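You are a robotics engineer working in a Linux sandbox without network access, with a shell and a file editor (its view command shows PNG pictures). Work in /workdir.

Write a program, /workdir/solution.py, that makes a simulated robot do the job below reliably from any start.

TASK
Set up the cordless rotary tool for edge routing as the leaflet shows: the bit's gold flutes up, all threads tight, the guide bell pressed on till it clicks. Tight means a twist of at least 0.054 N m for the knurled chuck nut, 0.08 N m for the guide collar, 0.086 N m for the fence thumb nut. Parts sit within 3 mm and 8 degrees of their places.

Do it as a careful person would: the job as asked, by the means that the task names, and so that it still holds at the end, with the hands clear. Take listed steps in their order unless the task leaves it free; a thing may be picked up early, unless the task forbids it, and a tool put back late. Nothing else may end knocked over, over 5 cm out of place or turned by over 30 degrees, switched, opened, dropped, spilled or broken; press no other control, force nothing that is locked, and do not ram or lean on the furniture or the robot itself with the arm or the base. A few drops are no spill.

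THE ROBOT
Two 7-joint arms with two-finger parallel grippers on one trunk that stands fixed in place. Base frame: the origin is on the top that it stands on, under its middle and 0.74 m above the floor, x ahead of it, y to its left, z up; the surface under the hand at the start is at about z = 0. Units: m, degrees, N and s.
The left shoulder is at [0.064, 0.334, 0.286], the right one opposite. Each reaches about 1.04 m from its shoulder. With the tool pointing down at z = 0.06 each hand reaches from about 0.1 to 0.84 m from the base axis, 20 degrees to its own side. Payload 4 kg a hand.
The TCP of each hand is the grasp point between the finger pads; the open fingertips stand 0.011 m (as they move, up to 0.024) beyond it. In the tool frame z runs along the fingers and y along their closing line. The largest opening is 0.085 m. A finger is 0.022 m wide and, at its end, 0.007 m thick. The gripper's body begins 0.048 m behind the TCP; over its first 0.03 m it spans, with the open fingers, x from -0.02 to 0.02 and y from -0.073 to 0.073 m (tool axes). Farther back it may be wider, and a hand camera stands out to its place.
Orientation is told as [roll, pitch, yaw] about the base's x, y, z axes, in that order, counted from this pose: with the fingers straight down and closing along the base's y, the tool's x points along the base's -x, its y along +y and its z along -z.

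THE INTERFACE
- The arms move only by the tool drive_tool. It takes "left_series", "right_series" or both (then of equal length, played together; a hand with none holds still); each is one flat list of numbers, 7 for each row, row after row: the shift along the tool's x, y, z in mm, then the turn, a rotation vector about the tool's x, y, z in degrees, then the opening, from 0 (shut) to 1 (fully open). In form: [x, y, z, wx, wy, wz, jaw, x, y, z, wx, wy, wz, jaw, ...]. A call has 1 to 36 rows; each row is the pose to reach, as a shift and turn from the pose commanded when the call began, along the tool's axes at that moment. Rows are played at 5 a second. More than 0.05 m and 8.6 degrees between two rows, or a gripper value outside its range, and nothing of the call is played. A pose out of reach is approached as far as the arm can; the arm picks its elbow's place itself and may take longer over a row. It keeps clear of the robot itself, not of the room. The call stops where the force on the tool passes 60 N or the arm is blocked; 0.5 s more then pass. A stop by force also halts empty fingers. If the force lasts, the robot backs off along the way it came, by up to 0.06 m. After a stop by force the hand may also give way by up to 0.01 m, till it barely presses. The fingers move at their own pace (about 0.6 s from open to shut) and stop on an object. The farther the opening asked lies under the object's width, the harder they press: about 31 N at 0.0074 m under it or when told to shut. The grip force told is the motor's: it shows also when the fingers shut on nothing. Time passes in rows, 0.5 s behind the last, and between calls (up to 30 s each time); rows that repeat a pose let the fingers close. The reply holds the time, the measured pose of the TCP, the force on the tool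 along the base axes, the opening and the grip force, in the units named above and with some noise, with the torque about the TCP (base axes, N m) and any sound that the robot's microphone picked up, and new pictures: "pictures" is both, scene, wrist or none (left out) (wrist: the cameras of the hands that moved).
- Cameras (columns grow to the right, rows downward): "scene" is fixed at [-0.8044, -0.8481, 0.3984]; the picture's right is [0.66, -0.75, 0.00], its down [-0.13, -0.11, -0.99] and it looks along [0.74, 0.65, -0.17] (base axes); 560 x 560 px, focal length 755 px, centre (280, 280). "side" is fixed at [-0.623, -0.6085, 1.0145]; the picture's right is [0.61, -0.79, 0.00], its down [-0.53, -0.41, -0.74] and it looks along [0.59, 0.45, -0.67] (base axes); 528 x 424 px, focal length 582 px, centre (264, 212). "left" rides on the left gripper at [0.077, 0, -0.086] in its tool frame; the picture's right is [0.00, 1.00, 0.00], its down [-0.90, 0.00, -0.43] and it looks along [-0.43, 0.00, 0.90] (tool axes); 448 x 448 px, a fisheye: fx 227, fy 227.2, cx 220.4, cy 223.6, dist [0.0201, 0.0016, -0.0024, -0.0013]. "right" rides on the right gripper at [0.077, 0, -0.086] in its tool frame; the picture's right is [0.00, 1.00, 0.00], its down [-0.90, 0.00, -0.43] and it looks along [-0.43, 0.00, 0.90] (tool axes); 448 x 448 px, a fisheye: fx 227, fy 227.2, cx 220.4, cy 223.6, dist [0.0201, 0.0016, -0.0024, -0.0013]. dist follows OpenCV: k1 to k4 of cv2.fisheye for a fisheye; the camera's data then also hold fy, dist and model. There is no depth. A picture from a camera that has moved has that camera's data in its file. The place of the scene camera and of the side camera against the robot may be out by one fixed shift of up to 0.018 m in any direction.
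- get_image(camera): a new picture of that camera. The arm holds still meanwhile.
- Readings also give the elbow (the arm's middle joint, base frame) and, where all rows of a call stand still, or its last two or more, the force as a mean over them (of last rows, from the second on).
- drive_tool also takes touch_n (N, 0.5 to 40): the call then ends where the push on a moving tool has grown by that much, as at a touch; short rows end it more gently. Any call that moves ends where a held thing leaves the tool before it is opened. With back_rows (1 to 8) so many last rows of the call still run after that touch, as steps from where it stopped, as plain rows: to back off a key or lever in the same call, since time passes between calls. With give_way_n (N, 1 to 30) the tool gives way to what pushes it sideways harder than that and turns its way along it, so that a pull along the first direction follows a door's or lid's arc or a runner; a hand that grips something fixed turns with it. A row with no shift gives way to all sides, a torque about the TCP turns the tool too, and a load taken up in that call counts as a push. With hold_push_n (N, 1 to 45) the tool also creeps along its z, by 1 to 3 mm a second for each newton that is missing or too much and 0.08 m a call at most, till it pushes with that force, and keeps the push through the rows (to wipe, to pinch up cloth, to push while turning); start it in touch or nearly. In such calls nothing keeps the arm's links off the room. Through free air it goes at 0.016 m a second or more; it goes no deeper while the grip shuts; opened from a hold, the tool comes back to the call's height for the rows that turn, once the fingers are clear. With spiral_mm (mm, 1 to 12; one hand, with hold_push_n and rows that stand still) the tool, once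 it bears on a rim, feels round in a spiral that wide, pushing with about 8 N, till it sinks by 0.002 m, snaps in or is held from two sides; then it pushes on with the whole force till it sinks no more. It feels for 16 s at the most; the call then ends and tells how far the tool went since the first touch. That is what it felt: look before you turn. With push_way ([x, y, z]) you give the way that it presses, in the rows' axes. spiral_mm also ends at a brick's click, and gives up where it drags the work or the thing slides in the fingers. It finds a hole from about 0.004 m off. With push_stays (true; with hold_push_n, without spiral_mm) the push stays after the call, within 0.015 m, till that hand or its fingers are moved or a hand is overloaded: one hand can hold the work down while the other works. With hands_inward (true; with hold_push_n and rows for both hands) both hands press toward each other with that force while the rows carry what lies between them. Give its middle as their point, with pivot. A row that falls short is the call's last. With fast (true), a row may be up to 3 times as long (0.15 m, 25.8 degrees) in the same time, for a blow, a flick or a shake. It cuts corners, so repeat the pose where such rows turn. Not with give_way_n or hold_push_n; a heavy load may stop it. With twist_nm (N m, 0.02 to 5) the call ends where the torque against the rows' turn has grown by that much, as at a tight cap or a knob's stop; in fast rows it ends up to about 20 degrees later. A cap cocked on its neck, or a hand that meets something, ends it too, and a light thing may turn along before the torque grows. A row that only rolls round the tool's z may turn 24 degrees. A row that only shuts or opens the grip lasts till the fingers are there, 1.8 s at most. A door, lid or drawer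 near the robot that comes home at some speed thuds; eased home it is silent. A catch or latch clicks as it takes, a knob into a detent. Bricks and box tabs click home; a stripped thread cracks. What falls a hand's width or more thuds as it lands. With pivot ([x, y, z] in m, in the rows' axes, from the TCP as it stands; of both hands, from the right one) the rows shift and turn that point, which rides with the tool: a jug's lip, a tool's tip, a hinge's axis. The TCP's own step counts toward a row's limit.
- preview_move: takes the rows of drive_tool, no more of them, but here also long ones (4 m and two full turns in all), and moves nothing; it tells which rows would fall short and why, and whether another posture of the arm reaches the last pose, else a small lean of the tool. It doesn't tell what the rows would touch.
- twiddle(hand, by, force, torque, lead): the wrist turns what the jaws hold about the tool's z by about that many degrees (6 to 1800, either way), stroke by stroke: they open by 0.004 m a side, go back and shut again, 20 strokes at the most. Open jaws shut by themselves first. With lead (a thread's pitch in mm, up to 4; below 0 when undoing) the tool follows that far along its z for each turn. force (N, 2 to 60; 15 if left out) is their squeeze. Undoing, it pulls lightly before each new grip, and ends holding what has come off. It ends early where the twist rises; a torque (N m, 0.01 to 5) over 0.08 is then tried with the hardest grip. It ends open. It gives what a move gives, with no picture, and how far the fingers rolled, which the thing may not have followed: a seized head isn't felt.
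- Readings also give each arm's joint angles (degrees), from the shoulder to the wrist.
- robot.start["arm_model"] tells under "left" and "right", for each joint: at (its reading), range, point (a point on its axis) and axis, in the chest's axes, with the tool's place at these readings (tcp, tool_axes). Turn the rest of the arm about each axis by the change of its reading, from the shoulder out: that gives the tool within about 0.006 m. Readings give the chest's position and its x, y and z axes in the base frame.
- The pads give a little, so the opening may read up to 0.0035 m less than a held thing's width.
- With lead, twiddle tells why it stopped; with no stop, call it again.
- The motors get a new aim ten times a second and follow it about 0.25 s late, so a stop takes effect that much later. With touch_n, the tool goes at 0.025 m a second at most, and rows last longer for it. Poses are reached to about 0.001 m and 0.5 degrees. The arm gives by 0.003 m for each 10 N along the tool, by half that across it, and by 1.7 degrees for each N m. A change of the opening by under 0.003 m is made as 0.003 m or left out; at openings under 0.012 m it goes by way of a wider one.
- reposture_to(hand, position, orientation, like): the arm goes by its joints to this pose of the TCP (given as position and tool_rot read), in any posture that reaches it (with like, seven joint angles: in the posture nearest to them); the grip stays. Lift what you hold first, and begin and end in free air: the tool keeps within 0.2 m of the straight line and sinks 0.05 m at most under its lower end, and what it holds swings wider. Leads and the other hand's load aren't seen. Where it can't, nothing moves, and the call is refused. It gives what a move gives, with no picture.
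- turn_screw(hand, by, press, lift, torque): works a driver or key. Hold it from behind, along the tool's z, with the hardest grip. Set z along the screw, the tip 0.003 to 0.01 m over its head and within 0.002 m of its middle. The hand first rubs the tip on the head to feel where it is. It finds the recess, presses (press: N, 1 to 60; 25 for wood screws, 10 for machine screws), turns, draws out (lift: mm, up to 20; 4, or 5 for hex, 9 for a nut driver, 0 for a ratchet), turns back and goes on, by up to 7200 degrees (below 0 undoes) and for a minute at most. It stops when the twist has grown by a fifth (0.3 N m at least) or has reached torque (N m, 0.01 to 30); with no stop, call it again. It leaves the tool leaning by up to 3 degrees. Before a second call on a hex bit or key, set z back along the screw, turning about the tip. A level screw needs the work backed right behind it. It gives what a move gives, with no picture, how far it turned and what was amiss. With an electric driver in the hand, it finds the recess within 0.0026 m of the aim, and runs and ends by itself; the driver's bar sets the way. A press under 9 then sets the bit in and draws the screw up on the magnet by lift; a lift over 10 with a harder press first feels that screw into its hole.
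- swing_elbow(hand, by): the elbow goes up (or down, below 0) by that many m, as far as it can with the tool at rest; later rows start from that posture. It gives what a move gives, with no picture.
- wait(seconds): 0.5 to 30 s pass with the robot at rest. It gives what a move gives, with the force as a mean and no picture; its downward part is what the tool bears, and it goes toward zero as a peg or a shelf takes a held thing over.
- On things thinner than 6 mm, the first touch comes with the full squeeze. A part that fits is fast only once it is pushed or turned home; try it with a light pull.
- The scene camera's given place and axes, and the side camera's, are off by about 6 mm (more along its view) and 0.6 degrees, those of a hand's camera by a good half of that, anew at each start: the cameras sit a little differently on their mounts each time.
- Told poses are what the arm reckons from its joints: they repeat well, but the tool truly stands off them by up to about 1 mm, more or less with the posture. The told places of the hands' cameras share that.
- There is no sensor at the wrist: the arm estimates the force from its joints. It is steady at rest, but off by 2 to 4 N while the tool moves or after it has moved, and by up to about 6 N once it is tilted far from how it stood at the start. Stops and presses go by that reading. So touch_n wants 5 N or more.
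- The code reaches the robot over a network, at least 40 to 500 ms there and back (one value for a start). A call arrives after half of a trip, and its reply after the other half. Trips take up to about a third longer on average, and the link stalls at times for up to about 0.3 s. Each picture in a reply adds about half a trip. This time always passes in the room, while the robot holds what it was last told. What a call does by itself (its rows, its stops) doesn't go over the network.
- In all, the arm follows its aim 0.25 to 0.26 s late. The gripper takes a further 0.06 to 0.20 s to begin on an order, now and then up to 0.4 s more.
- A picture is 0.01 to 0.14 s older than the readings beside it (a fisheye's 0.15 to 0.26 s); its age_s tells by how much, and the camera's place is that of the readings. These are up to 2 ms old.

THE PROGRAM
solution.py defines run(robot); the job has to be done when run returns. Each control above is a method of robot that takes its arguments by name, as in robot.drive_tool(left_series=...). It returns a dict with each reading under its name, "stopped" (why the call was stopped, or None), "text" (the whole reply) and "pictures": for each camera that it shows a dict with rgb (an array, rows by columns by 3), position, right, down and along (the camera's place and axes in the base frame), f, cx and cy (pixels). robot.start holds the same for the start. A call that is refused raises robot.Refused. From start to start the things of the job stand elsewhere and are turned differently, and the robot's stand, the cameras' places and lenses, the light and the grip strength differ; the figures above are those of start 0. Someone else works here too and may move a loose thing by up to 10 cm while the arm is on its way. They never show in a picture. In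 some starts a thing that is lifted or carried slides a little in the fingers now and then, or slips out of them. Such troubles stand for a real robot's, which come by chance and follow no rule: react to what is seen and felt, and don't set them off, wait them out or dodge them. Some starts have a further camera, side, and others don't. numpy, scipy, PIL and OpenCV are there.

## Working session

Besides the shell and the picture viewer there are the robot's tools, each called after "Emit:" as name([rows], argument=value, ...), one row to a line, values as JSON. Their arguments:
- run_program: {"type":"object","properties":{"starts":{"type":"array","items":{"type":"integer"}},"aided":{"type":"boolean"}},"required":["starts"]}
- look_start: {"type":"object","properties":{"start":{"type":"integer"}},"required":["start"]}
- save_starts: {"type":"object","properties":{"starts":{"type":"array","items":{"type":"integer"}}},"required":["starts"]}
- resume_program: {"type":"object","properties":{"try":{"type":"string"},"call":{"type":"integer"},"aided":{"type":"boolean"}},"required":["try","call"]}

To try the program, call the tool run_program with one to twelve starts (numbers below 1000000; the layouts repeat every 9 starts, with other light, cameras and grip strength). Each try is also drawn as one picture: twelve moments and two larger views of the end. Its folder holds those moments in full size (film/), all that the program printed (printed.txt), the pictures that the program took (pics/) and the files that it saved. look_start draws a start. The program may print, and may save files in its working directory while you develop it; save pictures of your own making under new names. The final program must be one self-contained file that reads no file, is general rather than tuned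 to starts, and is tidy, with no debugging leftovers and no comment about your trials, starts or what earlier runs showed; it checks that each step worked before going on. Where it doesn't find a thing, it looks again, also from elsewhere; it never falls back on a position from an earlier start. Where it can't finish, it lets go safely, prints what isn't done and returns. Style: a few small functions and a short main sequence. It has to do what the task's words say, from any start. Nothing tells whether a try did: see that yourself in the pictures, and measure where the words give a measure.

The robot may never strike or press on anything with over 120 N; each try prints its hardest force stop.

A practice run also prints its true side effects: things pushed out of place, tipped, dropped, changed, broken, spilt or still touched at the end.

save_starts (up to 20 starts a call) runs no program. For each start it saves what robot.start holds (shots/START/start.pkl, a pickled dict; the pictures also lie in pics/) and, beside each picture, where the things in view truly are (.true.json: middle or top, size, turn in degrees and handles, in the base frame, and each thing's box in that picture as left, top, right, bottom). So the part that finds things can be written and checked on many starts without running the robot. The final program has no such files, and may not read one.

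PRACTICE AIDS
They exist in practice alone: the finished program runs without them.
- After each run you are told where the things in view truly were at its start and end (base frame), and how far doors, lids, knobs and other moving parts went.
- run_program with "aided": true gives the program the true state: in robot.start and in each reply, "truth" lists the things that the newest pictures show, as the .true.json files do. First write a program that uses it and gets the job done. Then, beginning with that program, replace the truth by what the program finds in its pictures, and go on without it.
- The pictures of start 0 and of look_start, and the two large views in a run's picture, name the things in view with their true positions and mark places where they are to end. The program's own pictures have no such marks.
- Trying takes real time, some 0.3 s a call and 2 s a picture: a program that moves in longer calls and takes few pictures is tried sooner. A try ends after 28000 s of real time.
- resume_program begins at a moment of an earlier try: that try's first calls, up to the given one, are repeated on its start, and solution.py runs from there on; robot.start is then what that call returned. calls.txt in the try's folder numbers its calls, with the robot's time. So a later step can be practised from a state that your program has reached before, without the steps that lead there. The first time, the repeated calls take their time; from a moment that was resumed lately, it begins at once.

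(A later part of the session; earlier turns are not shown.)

```bash
cd /workdir; cat src/1_vision.py
```

```text
"""Sets up the cordless rotary tool for edge routing, in the leaflet's order.

The right hand fits the collet, bit, chuck nut and collar, the left hand the bell, fence and thumb nuts.
Things are found with the hand cameras, by matching their outlines at their known heights.
A pose is [x, y, z, heading] in m and degrees; a fifth figure tells how far the thing leans toward its heading.
A hand's heading is the side on which its camera stands out.
"""
import re
from contextlib import contextmanager, suppress
from copy import copy
from dataclasses import dataclass, replace
from functools import partial
from itertools import product

import cv2
import numpy as np
from scipy.optimize import least_squares
from scipy.spatial import ConvexHull
from scipy.spatial.transform import Rotation

MM = 0.001


class Unfinished(Exception):
    """A step could not be done."""


# ---------------------------------------------------------------- poses and outlines

def spin(heading, tilt=0.0):
    """Axes with that heading, tipped over toward it by tilt."""
    return Rotation.from_euler("ZY", [heading, tilt], degrees=True).as_matrix()


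def shifted(pose, x=0.0, y=0.0, z=0.0, turn=0.0):
    """The pose moved along its own axes."""
    return np.r_[pose[:3] + spin(pose[3]) @ [x, y, z], pose[3] + turn, pose[4:]]


def placed(pose, z=None, heading=None):
    """The pose with another height or heading."""
    return np.r_[pose[:2], pose[2] if z is None else z, pose[3] if heading is None else heading, pose[4:]]


def apart(a, b):
    """Distance of two poses in plan."""
    return np.linalg.norm(np.subtract(a[:2], b[:2]))


def is_within(points, pose, half_size):
    """Whether each point lies, in plan, in a rectangle round a pose."""
    return (np.abs((points - pose[:3]) @ spin(pose[3]))[..., :2] < half_size).all(axis=-1)


def wrapped(angle, middle=0.0):
    return (angle - middle + 180) % 360 - 180 + middle


def grid(centre, cells, cell):
    """Points of the level plane round centre, in rows along x."""
    steps = np.arange(-cells, cells + 1) * cell
    return np.dstack(np.meshgrid(steps, steps, 0, indexing="ij")) + centre[:3]


def circle(radius, brighter=0, centre=(0, 0), arc=(0, 360), count=24, wall=0):
    """An outline: rows of [x, y, z, the way on in x, y, z, brighter, wall], anticlockwise, from sizes in mm.

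    brighter is 1 where the outside is the brighter side, -1 where the inside is, 0 for either.
    wall is the height of a side face that looks like the top, so that its lower edge shows instead.
    """
    angles = np.radians(np.linspace(*arc, count, endpoint=False))
    return np.array([((centre[0] + radius * x) * MM, (centre[1] + radius * y) * MM, 0, -y, x, 0, brighter, wall * MM)
                     for x, y in zip(np.cos(angles), np.sin(angles))])


def sides(corners, brighter=0, count=14, wall=0):
    """An outline along a chain of corners."""
    corners = np.array([(x, y, 0) for x, y in corners]) * MM
    return np.array([(*a + step * (b - a), *(b - a) / np.linalg.norm(b - a), brighter, wall * MM)
                     for a, b in zip(corners, corners[1:]) for step in np.linspace(0.08, 0.92, count)])


def box(back, front, half_width, brighter=0):
    return sides([(back, -half_width), (front, -half_width), (front, half_width),
                  (back, half_width), (back, -half_width)], brighter)


def drum(radius, bottom, top, top_radius=None):
    """Corners of a round solid, from sizes in mm."""
    return np.vstack([circle(radius)[:, :3] + [0, 0, bottom * MM],
                      circle(top_radius or radius)[:, :3] + [0, 0, top * MM]])


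def block(xs, ys, zs):
    return np.array(list(product(xs, ys, zs))) * MM


def silhouette(corners, brighter, eye, count=48):
    """The outline of a convex solid as it shows from eye."""
    rays = (corners - eye) @ Rotation.align_vectors(eye - corners.mean(0), [0, 0, 1])[0].as_matrix()
    hull = corners[ConvexHull(rays[:, :2] / rays[:, 2:]).vertices]
    ways = np.roll(hull, -1, axis=0) - hull
    lengths = np.linalg.norm(ways, axis=1)
    ends, marks = np.cumsum(lengths), (np.arange(count) + 0.5) / count * lengths.sum()
    side = np.searchsorted(ends, marks)
    way = (ways / lengths[:, None])[side]
    return np.c_[hull[side] + way * (marks - (ends - lengths)[side])[:, None], way, np.tile([brighter, 0], (count, 1))]


def laid(outline, pose, on=0.0):
    """An outline's points in the base frame, each taken on along its way by so much."""
    return (outline[:, :3] + on * outline[:, 3:6]) @ spin(*pose[3:]).T + pose[:3]


def cast(outline, pose, eye):
    """An outline cast from eye on the level plane through the pose: rows of [x, y, outward x, outward y, brighter]."""
    rays = np.array([laid(outline, pose, on) - eye for on in (0, 0.1 * MM)])
    points, ahead = (eye - pose[:3] + rays * (pose[2] - eye[2]) / rays[..., 2:])[..., :2]
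    way = (ahead - points) / np.linalg.norm(ahead - points, axis=1)[:, None]
    return np.c_[points, way[:, 1], -way[:, 0], outline[:, 6]]


# ---------------------------------------------------------------- pictures

class View:
    """A fisheye picture, and where it was taken. The mount is the camera's own shift and turn off its told place."""

    def __init__(self, picture, mount):
        self.rgb = picture["rgb"].astype(np.float32)
        self.focal = np.array([picture["f"], picture["fy"]])
        self.centre = np.array([picture["cx"], picture["cy"]])
        self.bend = [*picture["dist"][::-1], 1]
        self.told_position = np.array(picture["position"])
        self.told_axes = Rotation.from_matrix(np.c_[picture["right"], picture["down"], picture["along"]]).as_matrix()
        self.remount(mount)

    def remount(self, mount):
        self.position = self.told_position + self.told_axes @ mount[:3]
        self.axes = self.told_axes @ Rotation.from_rotvec(mount[3:]).as_matrix()
        return self

    def toned(self, tone):
        """The same view, bright where it has that tone."""
        view = copy(self)
        view.rgb = np.dstack([(60 + 150 * tone(self.rgb)).clip(0)] * 3)
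        return view

    def project(self, points):
        local = (points - self.position) @ self.axes
        aside = np.hypot(local[..., 0], local[..., 1]) + 1e-12
        angle = np.arctan2(aside, local[..., 2])
        scale = angle * np.polyval(self.bend, angle ** 2) / aside
        return local[..., :2] * scale[..., None] * self.focal + self.centre

    def at(self, pixels):
        return cv2.remap(self.rgb, pixels.astype(np.float32), None, cv2.INTER_CUBIC, borderMode=cv2.BORDER_REPLICATE)

    def plan(self, centre, cells, cell):
        """The level plane through centre as seen from above, and which of it lies in the picture."""
        pixels = self.project(grid(centre, cells, cell))
        return self.at(pixels).clip(0), np.linalg.norm(pixels - self.centre, axis=2) < 0.95 * self.focal[0]

    def pixel_size(self, point):
        return np.linalg.norm(point[:3] - self.position) / self.focal[0]


def edge_fields(image, seen):
    """Edge directions of a plan, levelled in strength: two signed layers and two that ignore the sign."""
    gx, gy = np.gradient(cv2.GaussianBlur(np.sqrt(image), (0, 0), 1.0), axis=(0, 1))
    xx, yy, xy = (gx * gx).mean(2), (gy * gy).mean(2), (gx * gy).mean(2)
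    power = xx + yy + 0.12 ** 2
    fields = np.dstack([gx.mean(2) / np.sqrt(power), gy.mean(2) / np.sqrt(power), (xx - yy) / power, 2 * xy / power])
    return fields * seen[..., None]


def outline_scores(fields, shape, margin, cell):
    """How well a cast outline fits the edge fields at each cell that lies margin cells inside them."""
    nx, ny, sign = shape[:, 2:].T
    weights = np.c_[sign * nx, sign * ny, (sign == 0) * (nx * nx - ny * ny), (sign == 0) * 2 * nx * ny]
    kernel = np.zeros((2 * margin + 1, 2 * margin + 1, 4), np.float32)
    np.add.at(kernel, tuple(np.rint(shape[:, :2] / cell).astype(int).T + margin), weights / len(shape))
    return cv2.matchTemplate(fields, kernel, cv2.TM_CCORR)


def goldness(image):
    return np.log((image[..., 0] + image[..., 1] + 16) / (2 * image[..., 2] + 16))


def darkness(image):
    return np.log(263 / (image.mean(2) + 8)) / 3


def excess(tones, inner, outer):
    """How much each spot's tone exceeds that of its surroundings; sizes in cells."""
    return cv2.GaussianBlur(tones, (0, 0), inner) - cv2.GaussianBlur(tones, (0, 0), outer)


def paleness(view, centre, cells, cell, radius):
    """A penalty for each cell round centre where a disc is no more golden than its surroundings."""
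    margin = int(6 * radius / cell)
    gold = excess(goldness(view.plan(centre, cells + margin, cell)[0]), 0.6 * radius / cell, 3 * radius / cell)
    return np.clip(0.5 - 5 * gold[margin:-margin, margin:-margin], 0, 1)


def flute_scores(view, tip, cells, cell):
    """How much a thin gold rod seems to stand at each cell round tip, with its upper end at that height."""
    layers = []
    for depth in np.linspace(1, 23, 12) * MM:
        image, seen = view.plan(tip[:3] - [0, 0, depth], cells, cell)
        layers.append(excess(goldness(image) * seen, MM / cell, 3 * MM / cell))
    return np.mean(layers, axis=0)


def trace(view, outline, pose, reach):
    """Where the picture's edges lie beside the outline: pixels, their normals and how sure each is."""
    pixels = view.project(laid(outline, pose))
    along = view.project(laid(outline, pose, 0.1 * MM)) - pixels
    along /= np.linalg.norm(along, axis=1)[:, None]
    across = np.c_[-along[:, 1], along[:, 0]]
    steps = np.arange(-reach - 0.5, reach + 0.55, 0.1)
    rays = pixels[:, None] + steps[:, None] * across[:, None]
    profiles = np.mean([view.at(rays + aside * along[:, None]) for aside in (-0.7, 0, 0.7)], axis=0)
    change = profiles[:, 10:] - profiles[:, :-10]
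    sign = outline[:, 6:7]
    strength = np.where(sign != 0, change.mean(2) * sign, np.sqrt((change ** 2).mean(2)))
    best = strength.argmax(1)
    sure = np.clip(strength.max(1) / 12 - 0.3, 0, 1) * (best > 0) * (best < strength.shape[1] - 1)
    return pixels + steps[5 + best, None] * across, across, sure


def misfit(view, outline, edges, pose):
    pixels, across, sure = edges
    return ((view.project(laid(outline, pose)) - pixels) * across).sum(1) * sure


class Clutter:
    """A map of how unlike the bare top each place round centre looks, from 0 to 1."""

    CELL, CELLS = 2 * MM, 150

    def __init__(self, views, centre):
        self.centre = np.r_[centre[:2], 6 * MM]
        maps = []
        for view in views:
            image, seen = view.plan(self.centre, self.CELLS, self.CELL)
            tones = np.dstack([np.log(image.mean(2) + 8) / 0.5, goldness(image) / 0.2])
            maps.append(np.where(seen, np.linalg.norm(tones - np.median(tones[seen], axis=0), axis=2), 1))
        self.map = np.clip(2 * np.min(maps, axis=0) - 1, 0, 1)

    def under(self, pose, xs, ys=None):
        """The mean over a grid of places, given in the pose's axes."""
        offsets = np.dstack(np.meshgrid(xs, xs if ys is None else ys)).reshape(-1, 2) @ spin(pose[3])[:2, :2].T
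        cells = np.rint((pose[:2] + offsets - self.centre[:2]) / self.CELL).astype(int) + self.CELLS
        return self.map[tuple(cells.clip(0, 2 * self.CELLS).T)].mean()
```

```bash
cd /workdir; cat src/2_parts.py
```

```text
# ---------------------------------------------------------------- the parts

@dataclass(eq=False)
class Part:
    name: str
    outline: object       # of its top face; the bit has none and is told by its flutes
    height: float         # of that face above its foot
    width: float = 0.0    # between the fingers
    reach: float = 0.0    # height of the TCP above that face when gripping
    least: float = 0.6    # score from which it counts as seen
    turns: bool = False   # whether its heading matters
    gold: float = 0.0     # radius of a golden patch round its origin
    vague: float = 1.0    # how much less exactly than a plain ring its outline is found
    ahead: float = 0.0    # how far it is gripped from the middle of that face, along its heading
    solids: tuple = ()    # convex pieces, where it is told by their silhouettes instead
    tilt: float = 0.0     # how far it has fallen over toward its heading
    spare: float = 0.01   # how much wider than it the fingers open

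    @property
    def jaw(self):
        """The opening with which the fingers go round it."""
        return self.width + self.spare

    def edges(self, pose, eye):
        """The outline that shows from eye when the part has that pose."""
        eye = (eye - pose[:3]) @ spin(*pose[3:])
        if self.solids:
            return np.vstack([silhouette(*solid, eye) for solid in self.solids])
        outline = self.outline.copy()
        outline[:, 2] -= outline[:, 7] * (np.cross(eye - outline[:, :3], outline[:, 3:6])[:, 2] > 0)
        return outline


def rings(hole, rim, brighter=0):
    return np.vstack([circle(hole, 1), circle(rim, brighter)])


STAND = Part("tool stand", np.vstack([box(-42.5, 42.5, 42.5), box(-23, 23, 23, 1)]), 46 * MM, least=0.4, turns=True)
RACK = Part("rack", box(-85, 85, 20, -1), 12 * MM, turns=True)
LEAFLET = Part("leaflet", None, 0.0, turns=True, solids=[(block((0, 2), (-210, 210), (0, 100)), 0)])
SHAFT = Part("tool shaft", rings(2.7, 4.1, -1), 167 * MM)
COLLET = Part("collet", rings(1.8, 3.5), 20 * MM, 7 * MM, 16 * MM, least=0.5, gold=3.5 * MM)
BIT = Part("bit", None, 58 * MM, 3.2 * MM, -8 * MM, least=0.15)
CHUCK_NUT = Part("chuck nut", rings(1.7, 5.9), 22 * MM, 15 * MM, 8 * MM)
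CHUCK_TOP = replace(CHUCK_NUT, outline=circle(5.9, -1, count=36))
COLLAR = Part("guide collar", rings(10, 13.6), 33 * MM, 30 * MM, 3 * MM, least=0.5)
BELL = Part("guide bell", np.vstack([circle(29, arc=(55, 310), count=32, wall=3), circle(19, count=32),
                                     sides([(21, -29), (56, -29), (56, 29), (21, 29)], wall=3)]),
            53 * MM, 58 * MM, -3 * MM, least=0.52, turns=True, vague=2, ahead=11.5 * MM)
FENCE = Part("fence", np.vstack([circle(2.45, 1, (13, side), count=12) for side in (-20, 20)] + [box(-19, 24, 29, -1)]),
             10 * MM, 58 * MM, 11 * MM, turns=True)
FENCE_TOP = replace(FENCE, outline=box(-19, 24, 29, -1), vague=8)
THUMB_NUT = Part("thumb nut", rings(2, 7.6), 14 * MM, 16 * MM, 12.5 * MM, gold=7.6 * MM)


@dataclass(eq=False)
class Fallen(Part):
    """A part that has fallen over. Its origin is on its axis, and the TCP's place is told from there."""
    tone: object = goldness   # by which it stands out from the top
    lies: float = 0.0         # height of its origin above the top
    aside: float = 0.0        # how far it is gripped to the left of its origin
    floor: float = 1.5 * MM   # how near to its foot the fingertips may come
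    askew: float = 0.0        # how far off its axis the hand may be turned, to grip it just for moving it
    slides: tuple = (0,)      # how far from the usual place it may be gripped for that
    leans: tuple = (27, -35)  # of a hand that is to right it, turned as it is and the other way


def fallen(part, tilt, lies, height, solids, **changes):
    """A part on its side, from its pieces' heights above its foot, and the heights of its origin. Sizes in mm."""
    solids = [(corners - [0, 0, height * MM], brighter) for corners, brighter in solids]
    shape = Fallen(part.name, None, height * MM, part.width, least=0.55, turns=True, solids=solids, tilt=tilt)
    return replace(shape, lies=lies * MM, **changes)


def bell_on_side(side):
    """The bell lying with its plate to the left (1) or right (-1). It is gripped by its upper stud."""
    plate = np.vstack([drum(29, 50, 53), block((21, 56), (-29, 29), (50, 53))])
    solids = [(corners @ spin(90 * side).T, -1) for corners in (plate, drum(18, 17, 50, 25), drum(18, 0, 17))]
    return fallen(BELL, 78, 26, 38, solids, tone=darkness, least=0.45, width=4 * MM, spare=0.018,
                  ahead=-32 * MM, aside=45 * MM * side, reach=24 * MM, floor=54.5 * MM, leans=(29, -49))


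SHORT = {"spare": 0.02, "askew": 90, "slides": (0, -8 * MM, 8 * MM)}
FALLEN = {
    COLLET: [fallen(COLLET, 90, 3.3, 11, [(drum(3.5, 12, 20), -1), (drum(2.7, 0, 12), -1)], **SHORT)],
    BIT: [fallen(BIT, 90, 1.6, 46, [(drum(1.6, 34, 58), -1), (drum(1.6, 0, 34), 1)], floor=23 * MM,
                 reach=5 * MM, spare=9 * MM, askew=30, slides=np.arange(-5, -46, -8) * MM)],
    CHUCK_NUT: [fallen(CHUCK_NUT, 90, 7.3, 9, [(drum(7.5, 0, 17), -1), (drum(6.2, 17, 22), 1)], least=0.5, **SHORT)],
    COLLAR: [fallen(COLLAR, 90, 15.5, 19, [(drum(15, 4, 33), -1), (drum(16.5, 0, 4), -1)], tone=darkness,
                    floor=6 * MM, **SHORT)],
    BELL: [Fallen(**{**vars(BELL), "tilt": 52}, tone=darkness, lies=47.6 * MM, leans=(16, -36)),
           bell_on_side(1), bell_on_side(-1)],
    THUMB_NUT: [fallen(THUMB_NUT, 90, 7.8, 9, [(drum(8, 4, 14), -1), (drum(4.5, 0, 4), -1)], **SHORT)]}


def score_maps(view, part, poses, cells, cell):
    """For each of the poses, which differ in heading, how well the part fits at each cell round it."""
    if part is BIT:
        yield flute_scores(view, poses[0], cells, cell)
        return
    shapes = [cast(part.edges(pose, view.position), pose, view.position) for pose in poses]
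    margin = int(np.abs(np.vstack(shapes)[:, :2]).max() / cell) + 2
    fields = edge_fields(*view.plan(poses[0], cells + margin, cell))
    penalty = paleness(view, poses[0], cells, cell, part.gold) if part.gold else 0
    for shape in shapes:
        yield outline_scores(fields, shape, margin, cell) - penalty


def spot(views, part, guess, reach, turn=10, allowed=None):
    """The best pose for a part near guess that all views agree on, and its score."""
    poses = [shifted(guess, turn=by) for by in (np.arange(-turn, turn + 1, 3) if part.turns else [0])]
    size = 0 if part is BIT else np.linalg.norm(part.edges(guess, views[0].position)[:, :3], axis=1).max()
    cell = max(0.5 * min(view.pixel_size(guess) for view in views), size / 45)
    cells = int(reach / cell) + 1
    points = grid(guess, cells, cell)
    barred = 10 * ~allowed(points) if allowed else 0
    finds = []
    for pose, *maps in zip(poses, *(score_maps(view, part, poses, cells, cell) for view in views)):
        least = np.min([cv2.dilate(scores, np.ones((3, 3))) for scores in maps], axis=0) - barred
        merit = least + np.mean(maps, axis=0)
        best = np.unravel_index(np.argmax(merit), merit.shape)
        finds.append((merit[best], np.r_[points[best], pose[3:]], least[best]))
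    return max(finds, key=lambda find: find[0])[1:]


def fit_edges(views, part, pose, free):
    """The pose that fits the part's edges best, changed only in the ways that the rows of free give."""
    for search in (2.5, 1.8, 1.3):
        outlines = [part.edges(pose, view.position) for view in views]
        traces = [(view, outline, trace(view, outline, pose, search)) for view, outline in zip(views, outlines)]
        step = least_squares(lambda x: np.hstack([misfit(*traced, pose + x @ free) for traced in traces]),
                             np.zeros(len(free)), loss="cauchy", f_scale=0.4).x
        pose = pose + step @ free
    return pose


def sight(view, part, guess, reach):
    """A part's pose as one close view shows it, or None where it isn't seen. Glare may hide its colour there."""
    pose, score = spot([view], replace(part, gold=0), guess, reach)
    if score < part.least:
        return None
    return fit_edges([view], part, pose, np.diag([MM, MM, MM, 1])[:4 if part.turns else 2])


def sight_held(view, part, guess):
    """The pose of a flat part that may have slid and tipped between the fingers, or None where it isn't seen."""
    slides = [np.r_[placed(guess, guess[2] - drop * MM), tilt] for drop in range(0, 13, 3) for tilt in range(-15, 16, 5)]
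    pose, score = max((spot([view], part, slide, 8 * MM, turn=0) for slide in slides), key=lambda find: find[1])
    return fit_edges([view], part, pose, np.diag([MM, MM, MM, 0, 1])[[0, 1, 2, 4]]) if score >= part.least else None


def cross_flutes(views, guess):
    """Where the bit stands, from views of two sides, or None where it isn't seen."""
    cell, cells = 0.1 * MM, 140
    maps = np.array([flute_scores(view, guess, cells, cell)[90:-90, 90:-90] for view in views])
    row, column = np.unravel_index(np.argmax(maps.sum(0)), maps.shape[1:])
    if maps[:, row, column].min() < BIT.least:
        return None
    return guess + np.r_[(row - 50) * cell, (column - 50) * cell, 0, 0]


def spot_fallen(views, part, place, levels):
    """The way in which a part best seems to lie near a place, on one of the levels: shape, pose and score."""
    return max(((shape, *spot(views, shape, np.r_[place[:2], level + shape.lies, 0, shape.tilt],
                              8 * MM + part.width / 2, turn=180))
                for shape, level in product(FALLEN[part], levels)), key=lambda find: find[2])


def suspects(views, part, allowed):
    """Places where a patch of the part's tone looks like the part fallen over, the likeliest first."""
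    shape, cells, size = FALLEN[part][-1], 260, 1 + 0.3 * part.width / MM
    views = [view.toned(shape.tone) for view in views]
    centre = np.r_[np.mean([view.position[:2] for view in views], axis=0), shape.lies + 3 * MM]
    points, plans = grid(centre, cells, MM), [view.plan(centre, cells, MM) for view in views]
    patches = np.min([excess(image[..., 0], size, 3 * size) * seen for image, seen in plans], axis=0) * allowed(points)
    finds = []
    for _ in range(6):
        best = np.unravel_index(np.argmax(patches), patches.shape)
        finds.append((patches[best], spot_fallen(views, part, points[best], [3 * MM])[2], points[best]))
        patches[np.linalg.norm(points - points[best], axis=2) < 12 * MM + part.width / 2] = 0
    return [place for _, score, place in sorted(finds, key=lambda find: -find[0] * find[1]) if score > 0.4][:3]


def at_rest(part, shape, pose, level):
    """The height and tilt in which a fallen part rests at a pose. The long bit may reach over an edge."""
    if part is not BIT:
        return placed(pose, z=level(pose[:3]) + shape.lies)
    along, slopes = np.linspace(0, part.height, 20) - shape.height, np.arange(-10, 11) / 20
    under = level(pose[:3] + np.outer(along, spin(pose[3])[:, 0]))
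    heights = (under - np.outer(slopes, along)).max(axis=1)
    best = np.argmin(heights + slopes * along.mean())
    return np.r_[pose[:2], heights[best] + shape.lies, pose[3], 90 - np.degrees(np.arctan(slopes[best]))]


def sight_fallen(views, part, place, level):
    """The shape and pose of a part that close views show fallen over near a place, or None."""
    standing = max(spot(views, part, np.r_[place[:2], base + part.height, 0], part.width, turn=180)[1]
                   for base in (0, RACK.height))
    views = [view.toned(FALLEN[part][0].tone) for view in views]
    shape, pose, score = spot_fallen(views, part, place, (0, RACK.height / 2, RACK.height))
    if score < shape.least or standing > max(score, 0.7):
        return None
    for _ in range(2):
        pose = fit_edges(views, shape, at_rest(part, shape, pose, level), np.diag([MM, MM, MM, 1, 1])[[0, 1, 3]])
    return shape, pose
```

```bash
cd /workdir; cat src/3_hand.py
```

```text
# ---------------------------------------------------------------- the hands

FULL_OPENING = 0.085
TRAVEL_Z = 0.29        # TCP height at which any held part clears the finished tool
HOVER_Z = 0.09         # TCP height at which open fingers clear every loose part
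TOUCH_N = 8
WRIST_TURN = 152       # how far the heading may go to either side
POINTING_DOWN = np.diag([1.0, -1.0, -1.0])
FINGER_WIDTH = 22 * MM
FINGER_LENGTH = 24 * MM   # from the TCP to the shut fingertips
WRIST_BACK = 0.31         # from the TCP to the wrist's bend
HAND_BULK = np.array([    # spheres [x, y, z, radius] round the hand behind its fingers, in the tool's axes
    (0, -48, -58, 26), (0, 48, -58, 26), (75, 0, -95, 24), (50, -25, -165, 26), (50, 25, -165, 26),
    (0, 0, -105, 42), (0, 0, -150, 46), (0, 0, -195, 46), (0, 0, -240, 46), (0, 0, -285, 46)]) * MM


def with_lean(pose):
    return np.r_[pose, 0][:5]


def upright(pose):
    return np.r_[pose[:4], 0]


def tool_axes(pose):
    return spin(*pose[3:]) @ POINTING_DOWN


def backed_off(pose, height):
    """The hand's pose drawn back along its fingers, to that height at least, but not far to the side."""
    pose = with_lean(pose)
    back = max(height - pose[2], 0)
    return shifted(pose, x=np.clip(back * np.tan(np.radians(pose[4])), -0.12, 0.12), z=back)


class Hand:
    def __init__(self, robot, side):
        self.robot, self.side = robot, side
        self.sign = 1 if side == "left" else -1
        self.shoulder = np.array([0.064, 0.334 * self.sign, 0.286])
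        self.ahead = -80 * self.sign                   # the heading in the middle of the wrist's range
        self.facing = -90 if side == "left" else 180   # the heading for work on the tool
        self.mount = np.zeros(6)
        self.mount_weight = np.diag(1 / np.array([0.003, 0.003, 0.004, 0.006, 0.006, 0.006]))
        self.hold, self.jaw, self.sounds = None, FULL_OPENING, []
        self.read(robot.start)
        self.resume()

    def read(self, reply):
        self.text, self.stopped = reply["text"], reply["stopped"]
        self.position = np.array(reply[f"{self.side}_position"])
        turn = Rotation.from_euler("xyz", reply[f"{self.side}_tool_rot"], degrees=True)
        self.axes = turn.as_matrix() @ tool_axes([0, 0, 0, 180])
        self.width = reply[f"{self.side}_grip_width"]
        self.push = reply[f"{self.side}_contact_force"][2]
        self.joints = reply[f"{self.side}_joint angles"]
        self.elbow = reply[f"{self.side}_elbow"]
        self.sounds += re.findall(r"heard: (.*)", self.text)

    def resume(self):
        """Takes the measured pose as the commanded one, as the robot does after a stop."""
        heading, lean = np.degrees([np.arctan2(self.axes[1, 0], self.axes[0, 0]), -np.arcsin(self.axes[2, 0])])
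        self.aim = np.r_[self.position, wrapped(heading, self.ahead - self.sign * self.joints[6]), lean]
        self.aim_axes = self.axes

    def bulk(self, pose, jaw=None):
        """Spheres [x, y, z, radius] round the hand and forearm at a pose; with an opening, round the fingers too."""
        fingers = [] if jaw is None else [(0, side * (jaw / 2 + aside), z, 0.012)
                                          for side in (-1, 1) for aside, z in ((0, 0.012), (0.01, -0.02))]
        spheres = np.vstack([*fingers, HAND_BULK])
        spheres[:, :3] = pose[:3] + spheres[:, :3] @ tool_axes(pose).T
        to_elbow = np.r_[(self.shoulder - spheres[-1, :3]) / 2 + [0, 0, 0.3], 0]
        return np.vstack([spheres, spheres[-1] + 0.25 * to_elbow])

    def can_turn_to(self, heading):
        return abs(wrapped(heading - self.ahead)) <= WRIST_TURN

    def stations(self, start, pose, stride, turn=8, lean=8):
        """Even steps from start to a pose, none of them over a stride, turn or lean."""
        goal = with_lean(placed(pose, heading=wrapped(pose[3], self.ahead)))
        count = max(np.linalg.norm(goal[:3] - start[:3]) / stride, np.hypot(*(goal - start)[3:] / [turn, lean]), 1)
        return list(np.linspace(start, goal, int(np.ceil(count)) + 1)[1:])

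    def series(self, stations, jaw):
        rows = [[*self.aim_axes.T @ (station[:3] - self.aim[:3]) / MM,
                 *Rotation.from_matrix(self.aim_axes.T @ tool_axes(station)).as_rotvec(degrees=True),
                 min(jaw / FULL_OPENING, 1)] for station in stations]
        return {f"{self.side}_series": np.ravel(rows).tolist()}

    def play(self, stations, **options):
        """Drives through the stations; False where the robot stopped or fell short."""
        if np.abs(self.aim_axes - tool_axes(self.aim)).max() > 0.008:  # knocked askew: first straighten up
            stations = [self.aim, *stations]
        for first in range(0, len(stations), 20):
            chunk = stations[first:first + 20]
            self.read(self.robot.drive_tool(**self.series(chunk, self.jaw), **options))
            if self.stopped or "out of reach" in self.text:
                self.resume()
                return False
            self.aim, self.aim_axes = chunk[-1], tool_axes(chunk[-1])
        return True

    def move(self, pose, stride=0.03):
        """Goes straight to a pose through free air; False where it fell short or was stopped."""
        return self.play(self.stations(self.aim, pose, stride))

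    def go(self, pose, stride=0.03):
        """Goes straight to a pose, minding the elbow, which swings out toward the window as the hand leans."""
        for part_way in self.stations(self.aim, pose, np.inf, np.inf, 16):
            if self.elbow[0] > 0.22 and abs(self.joints[2]) > 25:
                self.read(self.robot.swing_elbow(hand=self.side, by=0.15))
            start = self.aim
            if not (self.move(part_way, stride) or ("blocked" not in self.text and self.move(part_way, stride))):
                self.move(start)
                raise Unfinished(f"the {self.side} hand could not get to its place")

    def rise(self, height, stride=0.03):
        if self.aim[2] < height - MM:
            self.go(backed_off(self.aim, height), stride)

    def can_follow(self, path, jaw):
        wrists = [pose[:3] - WRIST_BACK * tool_axes(pose)[:, 2] for pose in path]
        if not all(0.23 < np.linalg.norm(wrist - self.shoulder) < 0.745 for wrist in wrists):
            return False
        stations = [self.aim]
        for pose in path:
            stations += self.stations(stations[-1], pose, 0.1, 30, 30)
        reply = self.robot.preview_move(**self.series(stations[1:37], jaw))
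        return "row" not in str(reply.get(f"{self.side} hand would fall short"))

    def ceilings(self, pose):
        """Heights for crossing over a place: the lower ones only far out, where the arm is stretched."""
        return (TRAVEL_Z, 0.2, 0.12) if apart(pose, self.shoulder) > 0.56 else (TRAVEL_Z,)

    def routes(self, pose):
        """Ways to a pose: back along the fingers, across, and down along the fingers; the highest first."""
        goal = with_lean(placed(pose, heading=wrapped(pose[3], self.ahead)))
        for leave, arrive in sorted(product(self.ceilings(self.aim), self.ceilings(goal)), key=sum, reverse=True):
            up, down = backed_off(self.aim, leave), backed_off(goal, arrive)
            between = [placed((up + down) / 2, z=max(up[2], down[2]))] if leave != arrive else []
            yield [up, *between, down, goal]

    def follow(self, route, stride=0.03):
        for pose in route:
            if np.abs((pose - self.aim) / [MM, MM, MM, 1, 1]).max() > 0.5:
                self.go(pose, stride)
        if np.linalg.norm(self.position - self.aim[:3]) > 2 * MM:  # in free air, only a stop leaves such a gap
            self.aim = np.r_[self.position, self.aim[3:]]

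    def travel(self, pose):
        routes = list(self.routes(pose))
        self.follow(next((route for route in routes if self.can_follow(route, self.jaw)), routes[0]))

    def grip(self, opening):
        self.jaw = opening
        self.play([self.aim] * 2)

    def settle(self, pose):
        """Goes to a pose exactly. The joints stick, so each correction comes from above."""
        self.go(pose, stride=0.015)
        aim = self.aim.copy()
        for _ in range(4):
            miss = pose[:2] - self.position[:2]
            if np.linalg.norm(miss) < 0.35 * MM:
                return
            aim[:2] += miss * (0.5 if np.linalg.norm(miss) < MM else 1)
            if not self.play([shifted(aim, z=rise) for rise in (3 * MM, 1.5 * MM, 0)]):
                raise Unfinished(f"the {self.side} hand met something")

    def ease(self, pose):
        """Goes slowly down to a pose, or until a touch that is felt twice: sticking joints can feel like one."""
        start, pose = self.aim, self.stations(self.aim, pose, 1)[-1]
        while True:
            before = self.position[2]
            if self.play(self.stations(self.aim, pose, 1.5 * MM), touch_n=TOUCH_N):
                return
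            self.aim = pose + (start - pose) * (self.position[2] - pose[2]) / (start[2] - pose[2])
            self.aim_axes = tool_axes(self.aim)
            if self.position[2] > before - 0.7 * MM:
                return

    def lower(self, distance):
        self.ease(shifted(self.aim, z=-distance))

    def twiddle(self, by, torque, lead):
        """Screws the held part on; returns the degrees rolled and whether the torque was reached."""
        self.read(self.robot.twiddle(hand=self.side, by=by, force=15, torque=torque, lead=lead))
        self.resume()
        self.jaw = self.width
        rolled = re.search(r"fingers rolled: (-?[\d.]+)", self.text)
        return float(rolled[1]) if rolled else 0.0, "rose to the torque" in self.text

    def reposture(self, x, y, heading, like):
        position = [x, self.sign * y, 0.42]
        self.read(self.robot.reposture_to(hand=self.side, position=position,
                                          orientation=[0, 0, wrapped(heading + 180)], like=like))
        self.resume()

    def make_ready(self):
        """Takes the elbow-up posture in front of the robot."""
        self.reposture(0.23, 0.16, -130 * self.sign, [45, -18, 0, 92, 0, 105, 85])

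    def park(self):
        """Stretches out to the side, clear of the other arm's work."""
        self.reposture(0.06, 0.57, 0, [-90, -18, 0, 92, 0, 105, 90])
        self.go([0.06, self.sign * 0.75, 0.42, 0])

    def look(self):
        self.read(self.robot.wait(seconds=0.5))
        return View(self.robot.get_image(camera=self.side)["pictures"][self.side], self.mount)

    def triangulate(self, part, sightings, guess, slack):
        """A part's pose from (view, pose) sightings, its height being known to slack. Also refines the mount."""
        marks = circle(25, count=4) if part.turns else circle(0, count=1)
        seen = [(view, view.project(laid(marks, pose))) for view, pose in sightings]
        start = np.r_[self.mount, placed(sightings[-1][1], z=guess[2])]
        unit = np.r_[[MM] * 9, 1]
        blur = 0.25 * len(marks) ** 0.5 * part.vague

        def errors(x):
            mount, pose = np.split(start + x * unit, [6])
            pixels = [view.remount(mount).project(laid(marks, pose)) - shown for view, shown in seen]
            return np.r_[np.ravel(pixels) / blur, self.mount_weight @ (mount - self.mount),
                         (pose[2] - guess[2]) / slack, x[9] / 30]

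        fit = least_squares(errors, np.zeros(10))
        if np.abs(fit.fun).max() > 5:
            raise Unfinished(f"the views of the {part.name} disagree")
        spread = np.linalg.inv(fit.jac.T @ fit.jac)[:6, :6] * MM ** 2
        self.mount, pose = np.split(start + fit.x * unit, [6])
        self.mount_weight = np.linalg.cholesky(np.linalg.inv(spread)).T
        return pose
```

```bash
cd /workdir; sed -n 1,370p src/4_steps.py
```

```text
# ---------------------------------------------------------------- finding and measuring

SURVEYS = {  # pairs of hand poses from which the top is searched, the likeliest first
    "right": [[(0.19, 0.06, TRAVEL_Z, 180), (0.19, 0.18, TRAVEL_Z, 180)],
              [(0.18, 0.10, TRAVEL_Z, 90), (0.08, 0.10, TRAVEL_Z, 120)],
              [(0.20, -0.04, TRAVEL_Z, 200), (0.20, 0.04, TRAVEL_Z, 130)]],
    "left": [[(0.09, -0.13, TRAVEL_Z, -90), (0.20, -0.13, TRAVEL_Z, -90)],
             [(0.14, -0.12, TRAVEL_Z, -170), (0.18, -0.22, TRAVEL_Z, -170)],
             [(0.22, -0.22, TRAVEL_Z, -60), (0.26, -0.27, TRAVEL_Z, -90)]]}


def look_from(hand, stations):
    views = []
    for station in stations:
        hand.move(station)
        views.append(hand.look())
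    return views


def survey(hand, stations):
    with suppress(Unfinished):  # a view from short of there will do
        hand.travel(stations[0])
    return look_from(hand, stations)


def spot_standing(views, part, levels, heading, turn=180, allowed=None):
    """The best pose for a part that stands on one of the levels anywhere in a survey, and its score."""
    x, y, _ = np.mean([view.position for view in views], axis=0)
    return max((spot(views, part, np.r_[x, y, level + part.height, heading], 0.24, turn, allowed) for level in levels),
               key=lambda find: find[1])


def find_fixture(hand, part, surveys, heading, turn):
    """A fixture's rough pose, and the views that showed it."""
    for stations in surveys:
        views = survey(hand, stations)
        pose, score = spot_standing(views, part, [0.0], heading, turn)
        if score >= part.least:
            return pose, views
    raise Unfinished(f"the {part.name} is nowhere to be seen")


def look_closely(hand, bench, place):
    """Two views from low over a place, with the hand on whichever side has room; none if it has no room."""
    for height, turn in product((0.1, 0.15, 0.2), (0, 45, -45, 90, -90, 135, -135, 180)):
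        beside = shifted(np.r_[place[:2], height, wrapped(hand.facing + turn, hand.ahead), 0], x=-0.05)
        looks = [shifted(beside, turn=by) for by in (-35, 35)]
        route = bench.approach(hand, looks, looks[-1], FULL_OPENING)
        if route:
            hand.follow(route)
            return look_from(hand, looks)
    return []


def find_fallen(hand, bench, part, views):
    """The shape and pose of a part that has fallen over, or None."""
    for place in suspects(views, part, bench.is_open) if part in FALLEN else ():
        close = look_closely(hand, bench, place)
        found = close and sight_fallen(close, part, place, bench.level)
        if found:
            return found
    return None


def find_part(hand, bench, part, attempt):
    """A loose part's shape and pose, standing or fallen, and the survey that showed it."""
    surveys, levels = SURVEYS[hand.side], [0.0]
    if part in (COLLET, BIT, CHUCK_NUT):
        over = placed(bench.rack, 0.13)
        surveys = [[placed(shifted(over, x=x), heading=hand.facing) for x in (0.045, -0.025)]] + surveys
        levels = {COLLET: [RACK.height + MM, 0.0], BIT: [RACK.height], CHUCK_NUT: [RACK.height, 0.0]}[part]
    for stations in surveys[attempt // 2:] + surveys[:attempt // 2]:
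        views = survey(hand, stations)
        pose, score = spot_standing(views, part, levels, hand.facing, allowed=partial(bench.may_stand, part))
        doubtful = score < part.least + (0.15 if attempt else 0)
        found = doubtful and find_fallen(hand, bench, part, views)
        if found:
            return *found, views
        if score >= part.least:
            return part, pose if bench.is_on_rack(pose[:3]) else placed(pose, bench.level(pose[:3]) + part.height), views
    raise Unfinished(f"the {part.name} is nowhere to be seen")


def measure(hand, part, guess, stations, reach=8 * MM, slack=0.7 * MM):
    """A part's exact pose, from close looks at it."""
    views = look_from(hand, stations)
    if part is BIT:
        pose = cross_flutes(views, guess)
    else:
        sightings = [(view, sight(view, part, guess, reach)) for view in views]
        sightings = [sighting for sighting in sightings if sighting[1] is not None]
        pose = hand.triangulate(part, sightings, guess, slack) if len(sightings) >= min(2, len(views)) else None
    if pose is None:
        raise Unfinished(f"the {part.name} is not where it should be")
    return pose


def calibrate(hand, part, guess, height):
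    """Measures a round face on the tool from five sides, which also shows how the camera sits."""
    above = placed(guess, height, hand.facing)
    stations = [shifted(above, y=0.06 * hand.sign, z=0.05)] + [shifted(above, turn=turn) for turn in (-45, 0, 45)]
    stations.append(shifted(above, z=0.06))
    hand.travel(stations[0])
    return measure(hand, part, guess, stations, reach=14 * MM, slack=0.3 * MM)


def inspect(hand, part, guess, slack=2 * MM):
    """The pose of a part on the tool, which must be close to its place."""
    above = placed(guess, max(guess[2] + 0.035, 0.23), hand.facing)
    hand.rise(above[2])
    hand.grip(FULL_OPENING)
    for turns in ((-35, 35), (15, -50)):
        try:
            pose = measure(hand, part, guess, [shifted(above, turn=turn) for turn in turns], reach=4 * MM, slack=slack)
        except Unfinished:
            continue
        if np.linalg.norm(pose[:3] - guess[:3]) < (1.5 if part is BIT else 2.5) * MM and abs(pose[3] - guess[3]) < 6:
            return pose
    raise Unfinished(f"the {part.name} does not sit in its place")


# ---------------------------------------------------------------- keeping clear

class Bench:
    """The fixtures, and rounded boxes round all that the hands must stay clear of."""

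    def __init__(self, shaft, rack, leaflet):
        self.shaft, self.rack = shaft, rack
        self.boxes, self.failed_grips = [], []
        pegs = [shifted(rack, x=x * MM, z=11 * MM)[:3] for x in (-50, 0, 50)]
        self.pegs = np.array(sorted(pegs, key=partial(apart, shaft)))  # the collet's and bit's sleeves, and a pin
        foot, origin = placed(shaft, z=0), np.zeros(4)
        self.add(foot, (0, 0, 23), (43, 43, 23))                  # the stand
        self.add(foot, (0, 0, 120), (0, 0, 60), 25)               # the tool
        self.add(leaflet, (100, 0, 150), (100, 212, 150), 3, leaflet[4])
        self.add(origin, (520, 0, 500), (100, 1000, 500))         # the window
        self.add(origin, (0, 0, 15), (0, 0, 15), 52)              # the trunk's foot, its plate and its pole
        self.add(origin, (30, 0, 75), (40, 32, 18))
        self.add(origin, (0, 0, 180), (0, 0, 90), 22)
        for side in (-1, 1):                                      # the arms' feet
            self.add(origin, (60, 332 * side, 150), (0, 0, 150), 52)

    def add(self, pose, middle, half_size, rounding=0, tilt=0):
        axes = spin(pose[3], tilt)
        self.boxes.append((pose[:3] + axes @ middle * MM, axes, np.multiply(half_size, MM), rounding * MM))

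    @contextmanager
    def minding(self, *box):
        """Keeps clear of one more box for a while."""
        index = len(self.boxes)
        self.add(*box)
        yield
        del self.boxes[index]

    def distance(self, points):
        return np.min([np.linalg.norm(np.maximum(np.abs((points - middle) @ axes) - half_size, 0), axis=-1) - rounding
                       for middle, axes, half_size, rounding in self.boxes], axis=0)

    def is_open(self, points):
        """Whether a loose part could be at each point, in that neither a fixture nor a sleeve stands there."""
        beside = [np.linalg.norm((points - sleeve)[..., :2], axis=-1) > 7 * MM for sleeve in self.pegs[:2]]
        return np.all([self.distance(np.minimum(points, [1, 1, 0.02])) > MM, *beside], axis=0)

    def may_stand(self, part, points):
        return self.is_on_rack(points) & (part in (COLLET, BIT)) | self.is_open(points) & (part is not BIT)

    def peg_gap(self, part, grip):
        """How far the fingers stay off the rack's pegs as they come down to a grip pose and shut."""
        x, y, z = ((self.pegs - grip[:3]) @ tool_axes(grip)).T
        beside = np.max([abs(x) - FINGER_WIDTH / 2, part.width / 2 - abs(y), abs(y) - part.jaw / 2 - 8 * MM], axis=0)
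        return np.maximum(beside - 3.5 * MM, z - FINGER_LENGTH).min()

    def has_failed(self, grip):
        return any((np.abs(grip - failed) < [0.005, 0.005, 0.01, 25, 5]).all() for failed in self.failed_grips)

    def is_on_rack(self, points):
        return is_within(points, self.rack, (0.085, 0.02))

    def level(self, points):
        """The height of what is under each point: the rack, the stand's foot plate or the bare top."""
        return RACK.height * self.is_on_rack(points) + 6 * MM * is_within(points, self.shaft, (0.065, 0.041))

    def clearance(self, hand, path, jaw=None):
        poses = np.vstack([path[-1], *(np.linspace(a, b, 10) for a, b in zip(path, path[1:]))])
        spheres = np.vstack([hand.bulk(pose, jaw) for pose in poses])
        return (self.distance(spheres[:, :3]) - spheres[:, 3]).min()

    def approach(self, hand, path, grip, jaw, margin=4 * MM):
        """A clear route to the start of a path that ends over a grip pose, or None."""
        if all(hand.can_turn_to(pose[3]) for pose in path) and self.clearance(hand, [path[-1], grip], jaw) > margin:
            for route in hand.routes(path[0]):
                if (self.clearance(hand, route[-2:] + path, hand.jaw) > margin
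                        and hand.can_follow(route + path + [grip], jaw)):
                    return route
        return None


def crowding(hand, clutter, pose, tallest=0.037):
    """The most clutter under any piece of the hand that comes low enough to meet a loose part."""
    return max((clutter.under(sphere, np.linspace(-0.02, 0.02, 9))
                for sphere in hand.bulk(pose) if sphere[2] - sphere[3] < tallest), default=0)


def tip_depth(lean):
    """How far the fingertips' lower corners reach below the TCP."""
    return FINGER_LENGTH * np.cos(np.radians(lean)) + FINGER_WIDTH / 2 * abs(np.sin(np.radians(lean)))


def tilt_along(pose, heading):
    """How far a part is tipped toward a heading, once the fingers have squared it."""
    return with_lean(pose)[4] * np.sign(np.cos(np.radians(heading - pose[3])))


def grip_pose(part, pose, heading, lean):
    """Where the hand stands to grip a standing part. When it leans, its fingertips' corners hold the part."""
    edge = np.copysign(FINGER_WIDTH / 2, lean)
    spot_held = placed(shifted(pose, x=part.ahead, z=part.reach - FINGER_LENGTH), heading=heading)
    corner = shifted(spot_held, x=edge * np.cos(np.radians(2 * lean)))
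    return np.r_[corner[:3] - tool_axes([*corner, lean]) @ [edge, 0, FINGER_LENGTH], heading, lean]


def fallen_grip(bench, part, pose, least_bite, heading, lean, slide=None):
    """Where the hand stands to grip a fallen part, or None if the fingertips cannot get far enough round it there.

    The grip is slid along the part (a short one: along the pads), or else leaves its foot free for standing on.
    """
    axes = spin(*pose[3:])
    pinch = pose[:3] + axes @ [part.ahead, part.aside, part.reach]
    pinch += (slide or 0) * (axes[:, 2] if part.askew < 90 else spin(heading)[:, 0])
    tcp = pinch + [0, 0, max(tip_depth(lean) - max(part.lies, 6 * MM), 0)]
    if slide is None:
        lowest = (tcp - pose[:3]) @ axes[:, 2] + part.height - tip_depth(lean - tilt_along(pose, heading))
        tcp += axes[:, 2] * max(part.floor - lowest, 0)
    tips = block(np.linspace(-11, 11, 5), np.linspace(-1, 1, 7) * (part.jaw / 2 / MM + 8), [FINGER_LENGTH / MM])
    tips = tips @ tool_axes([*tcp, heading, lean]).T
    tcp[2] = max(tcp[2], *bench.level(tcp + tips) - tips[:, 2])
    bite = pinch[2] - tcp[2] + tip_depth(lean)  # flat fingertips ride over a thin part, their corners don't
    return np.r_[tcp, heading, lean] if bite > max(least_bite, 0 if lean else 3 * MM) else None


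def grip_cost(hand, bench, part, pose, clutter, grip):
    """How little room a grip leaves the fingers, the camera and the hand, and how far it turns the wrist."""
    pads = (part.width / 2 + np.arange(5, 15, 3) * MM) * [[-1], [1]]
    room = bench.clearance(hand, [backed_off(grip, 0.12), grip], part.jaw)
    return (4 * clutter.under(placed(pose, heading=grip[3]), np.arange(-12, 13, 4) * MM, pads.ravel())
            + clutter.under(grip, np.arange(50, 101, 10) * MM, np.arange(-40, 41, 10) * MM)
            + 60 * max(0.03 - room, 0) + max(2.5 - bench.peg_gap(part, grip) / MM, 0)
            + abs(grip[3] - hand.facing) / 180)


def standing_grips(hand, part, pose):
    """Sets of poses in which a standing part can be gripped: upright ones first, then ever more leaning ones."""
    for leans in ((0,), (15, -15), (25, -25), (35, -35)):
        step = 15 if not part.turns else 90 if part is FENCE and leans[0] else 360
        headings = wrapped(pose[3] + np.arange(0, 360, step), hand.ahead)
        yield [grip_pose(part, pose, heading, lean) for heading, lean in product(headings, leans)
               if part.turns or abs(heading - hand.facing) <= 135]


def righting_grips(hand, bench, part, pose, clutter, most_crowding):
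    """The poses in which a fallen part can be gripped so that the hand can then turn it upright."""
    grips = [fallen_grip(bench, part, pose, 1.5 * MM, wrapped(pose[3] + turn, hand.ahead), lean)
             for turn, lean in zip((0, 180), part.leans) if pose[4] == part.tilt]
    return [grip for grip in grips if grip is not None and crowding(hand, clutter, grip) < most_crowding]


def fallen_grips(hand, bench, part, pose, clutter):
    """Sets of poses in which a fallen part can be gripped: those that can right it first, then ones to move it by."""
    yield righting_grips(hand, bench, part, pose, clutter, 0.25)
    for bite, lean, turn in product((3 * MM, 1.5 * MM), (0, 17, 27), np.arange(0, part.askew + 1, 15)):
        headings = {*wrapped(pose[3] + np.array([turn, -turn, 180 + turn, 180 - turn]), hand.ahead)}
        grips = [fallen_grip(bench, part, pose, bite, *way) for way in product(headings, {lean, -lean}, part.slides)]
        yield [grip for grip in grips if grip is not None]


def hover_over(part, grip):
    return backed_off(grip, max(HOVER_Z, grip[2] + (0.05 if part.tilt else 0.035)))


def way_to(hand, bench, part, grip, margin=4 * MM):
    """The poses from which the hand looks at a part before it grips it, and a clear route there; or None."""
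    hover = hover_over(part, grip)
    if part.tilt:
        choices = [[upright(hover)]]
    else:
        choices = [[shifted(hover, turn=by) for by in turns] for turns in ((-35, 35), (60, 0), (-60, 0)) if not grip[4]]
    for looks in [*choices, [hover]]:
        route = bench.approach(hand, [*looks, hover], grip, part.jaw, margin)
        if route:
            return looks, route
    return None


def plan_grip(hand, bench, part, pose, clutter):
    """The pose for gripping a part, the poses from which the hand looks at it first, and the route there."""
    for grips in fallen_grips(hand, bench, part, pose, clutter) if part.tilt else standing_grips(hand, part, pose):
        grips = [grip for grip in grips if hand.can_turn_to(grip[3]) and not bench.has_failed(grip)]
        for grip in sorted(grips, key=lambda grip: grip_cost(hand, bench, part, pose, clutter, grip))[:8]:
            way = way_to(hand, bench, part, grip)
            if way:
                return grip, *way
    bench.failed_grips.clear()
    raise Unfinished(f"the {part.name} is where the hand cannot get at it")


# ---------------------------------------------------------------- picking up and putting in

PECKS = [0.33 * MM * count ** 0.5 * np.array([np.cos(2.4 * count), np.sin(2.4 * count)]) for count in range(90)]


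@dataclass
class Hold:
    """A part in the hand."""
    part: Part
    origin: np.ndarray    # where it was, with the hand's heading and its tilt toward that
    point: np.ndarray     # the part's own origin, in the tool's axes
    lean: float           # of the hand when the part is upright

    def hand_at(self, pose):
        """The hand's pose that puts the part at a pose."""
        lean = self.lean + with_lean(pose)[4]
        return np.r_[pose[:3] - tool_axes([*pose[:4], lean]) @ self.point, pose[3], lean]

    def frees_foot(self):
        """Whether the fingers leave a fallen part's foot free once it is turned upright."""
        tips = self.hand_at(np.r_[0, 0, self.part.height, 0])[2] - tip_depth(self.lean)
        return abs(self.origin[4]) == self.part.tilt and abs(self.lean) < 66 and tips > self.part.floor - 1.5 * MM

    def can_stand(self):
        """Whether the hand can stand the part on the top."""
        return not self.part.tilt or (self.frees_foot() and -56 < self.lean < 36)


def held_pose(hand):
    return np.r_[hand.position + hand.axes @ hand.hold.point, hand.aim[3]]


def hold_at(hand, part, pose, origin):
    """The hold on a part that has a pose between the fingers, which centre it."""
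    x, y, z = hand.axes.T @ (pose[:3] - hand.position)
    point = np.array([x, np.copysign(part.aside, y) if part.tilt else 0, z])
    return Hold(part, origin, point, hand.aim[4] - tilt_along(pose, hand.aim[3]))


def fits_grip(hand, part):
    return 0.75 * part.width - 1.5 * MM < hand.width < (part.jaw if part.tilt else part.width + 2.5 * MM)


def shows_at(view, part, pose):
    """Whether a part is still at a pose. One view does not tell it for the bit, nor for a fallen part."""
    if part is BIT or part.tilt:
        return True
    seen = sight(view, part, pose, 4 * MM)
    return seen is not None and apart(seen, pose) < 3.5 * MM


def feel_hold(hand):
    """Makes sure that the fingers have not shut on nothing."""
    part = hand.hold.part
    if hand.width < 0.4 * part.width:
        hand.hold = None
        raise Unfinished(f"the {part.name} slipped out of the fingers")


def check_hold(hand):
    """Makes sure of the held part, and allows for a flat one that has slid or tipped between the fingers."""
    part, view, pose = hand.hold.part, hand.look(), held_pose(hand)
    feel_hold(hand)
```

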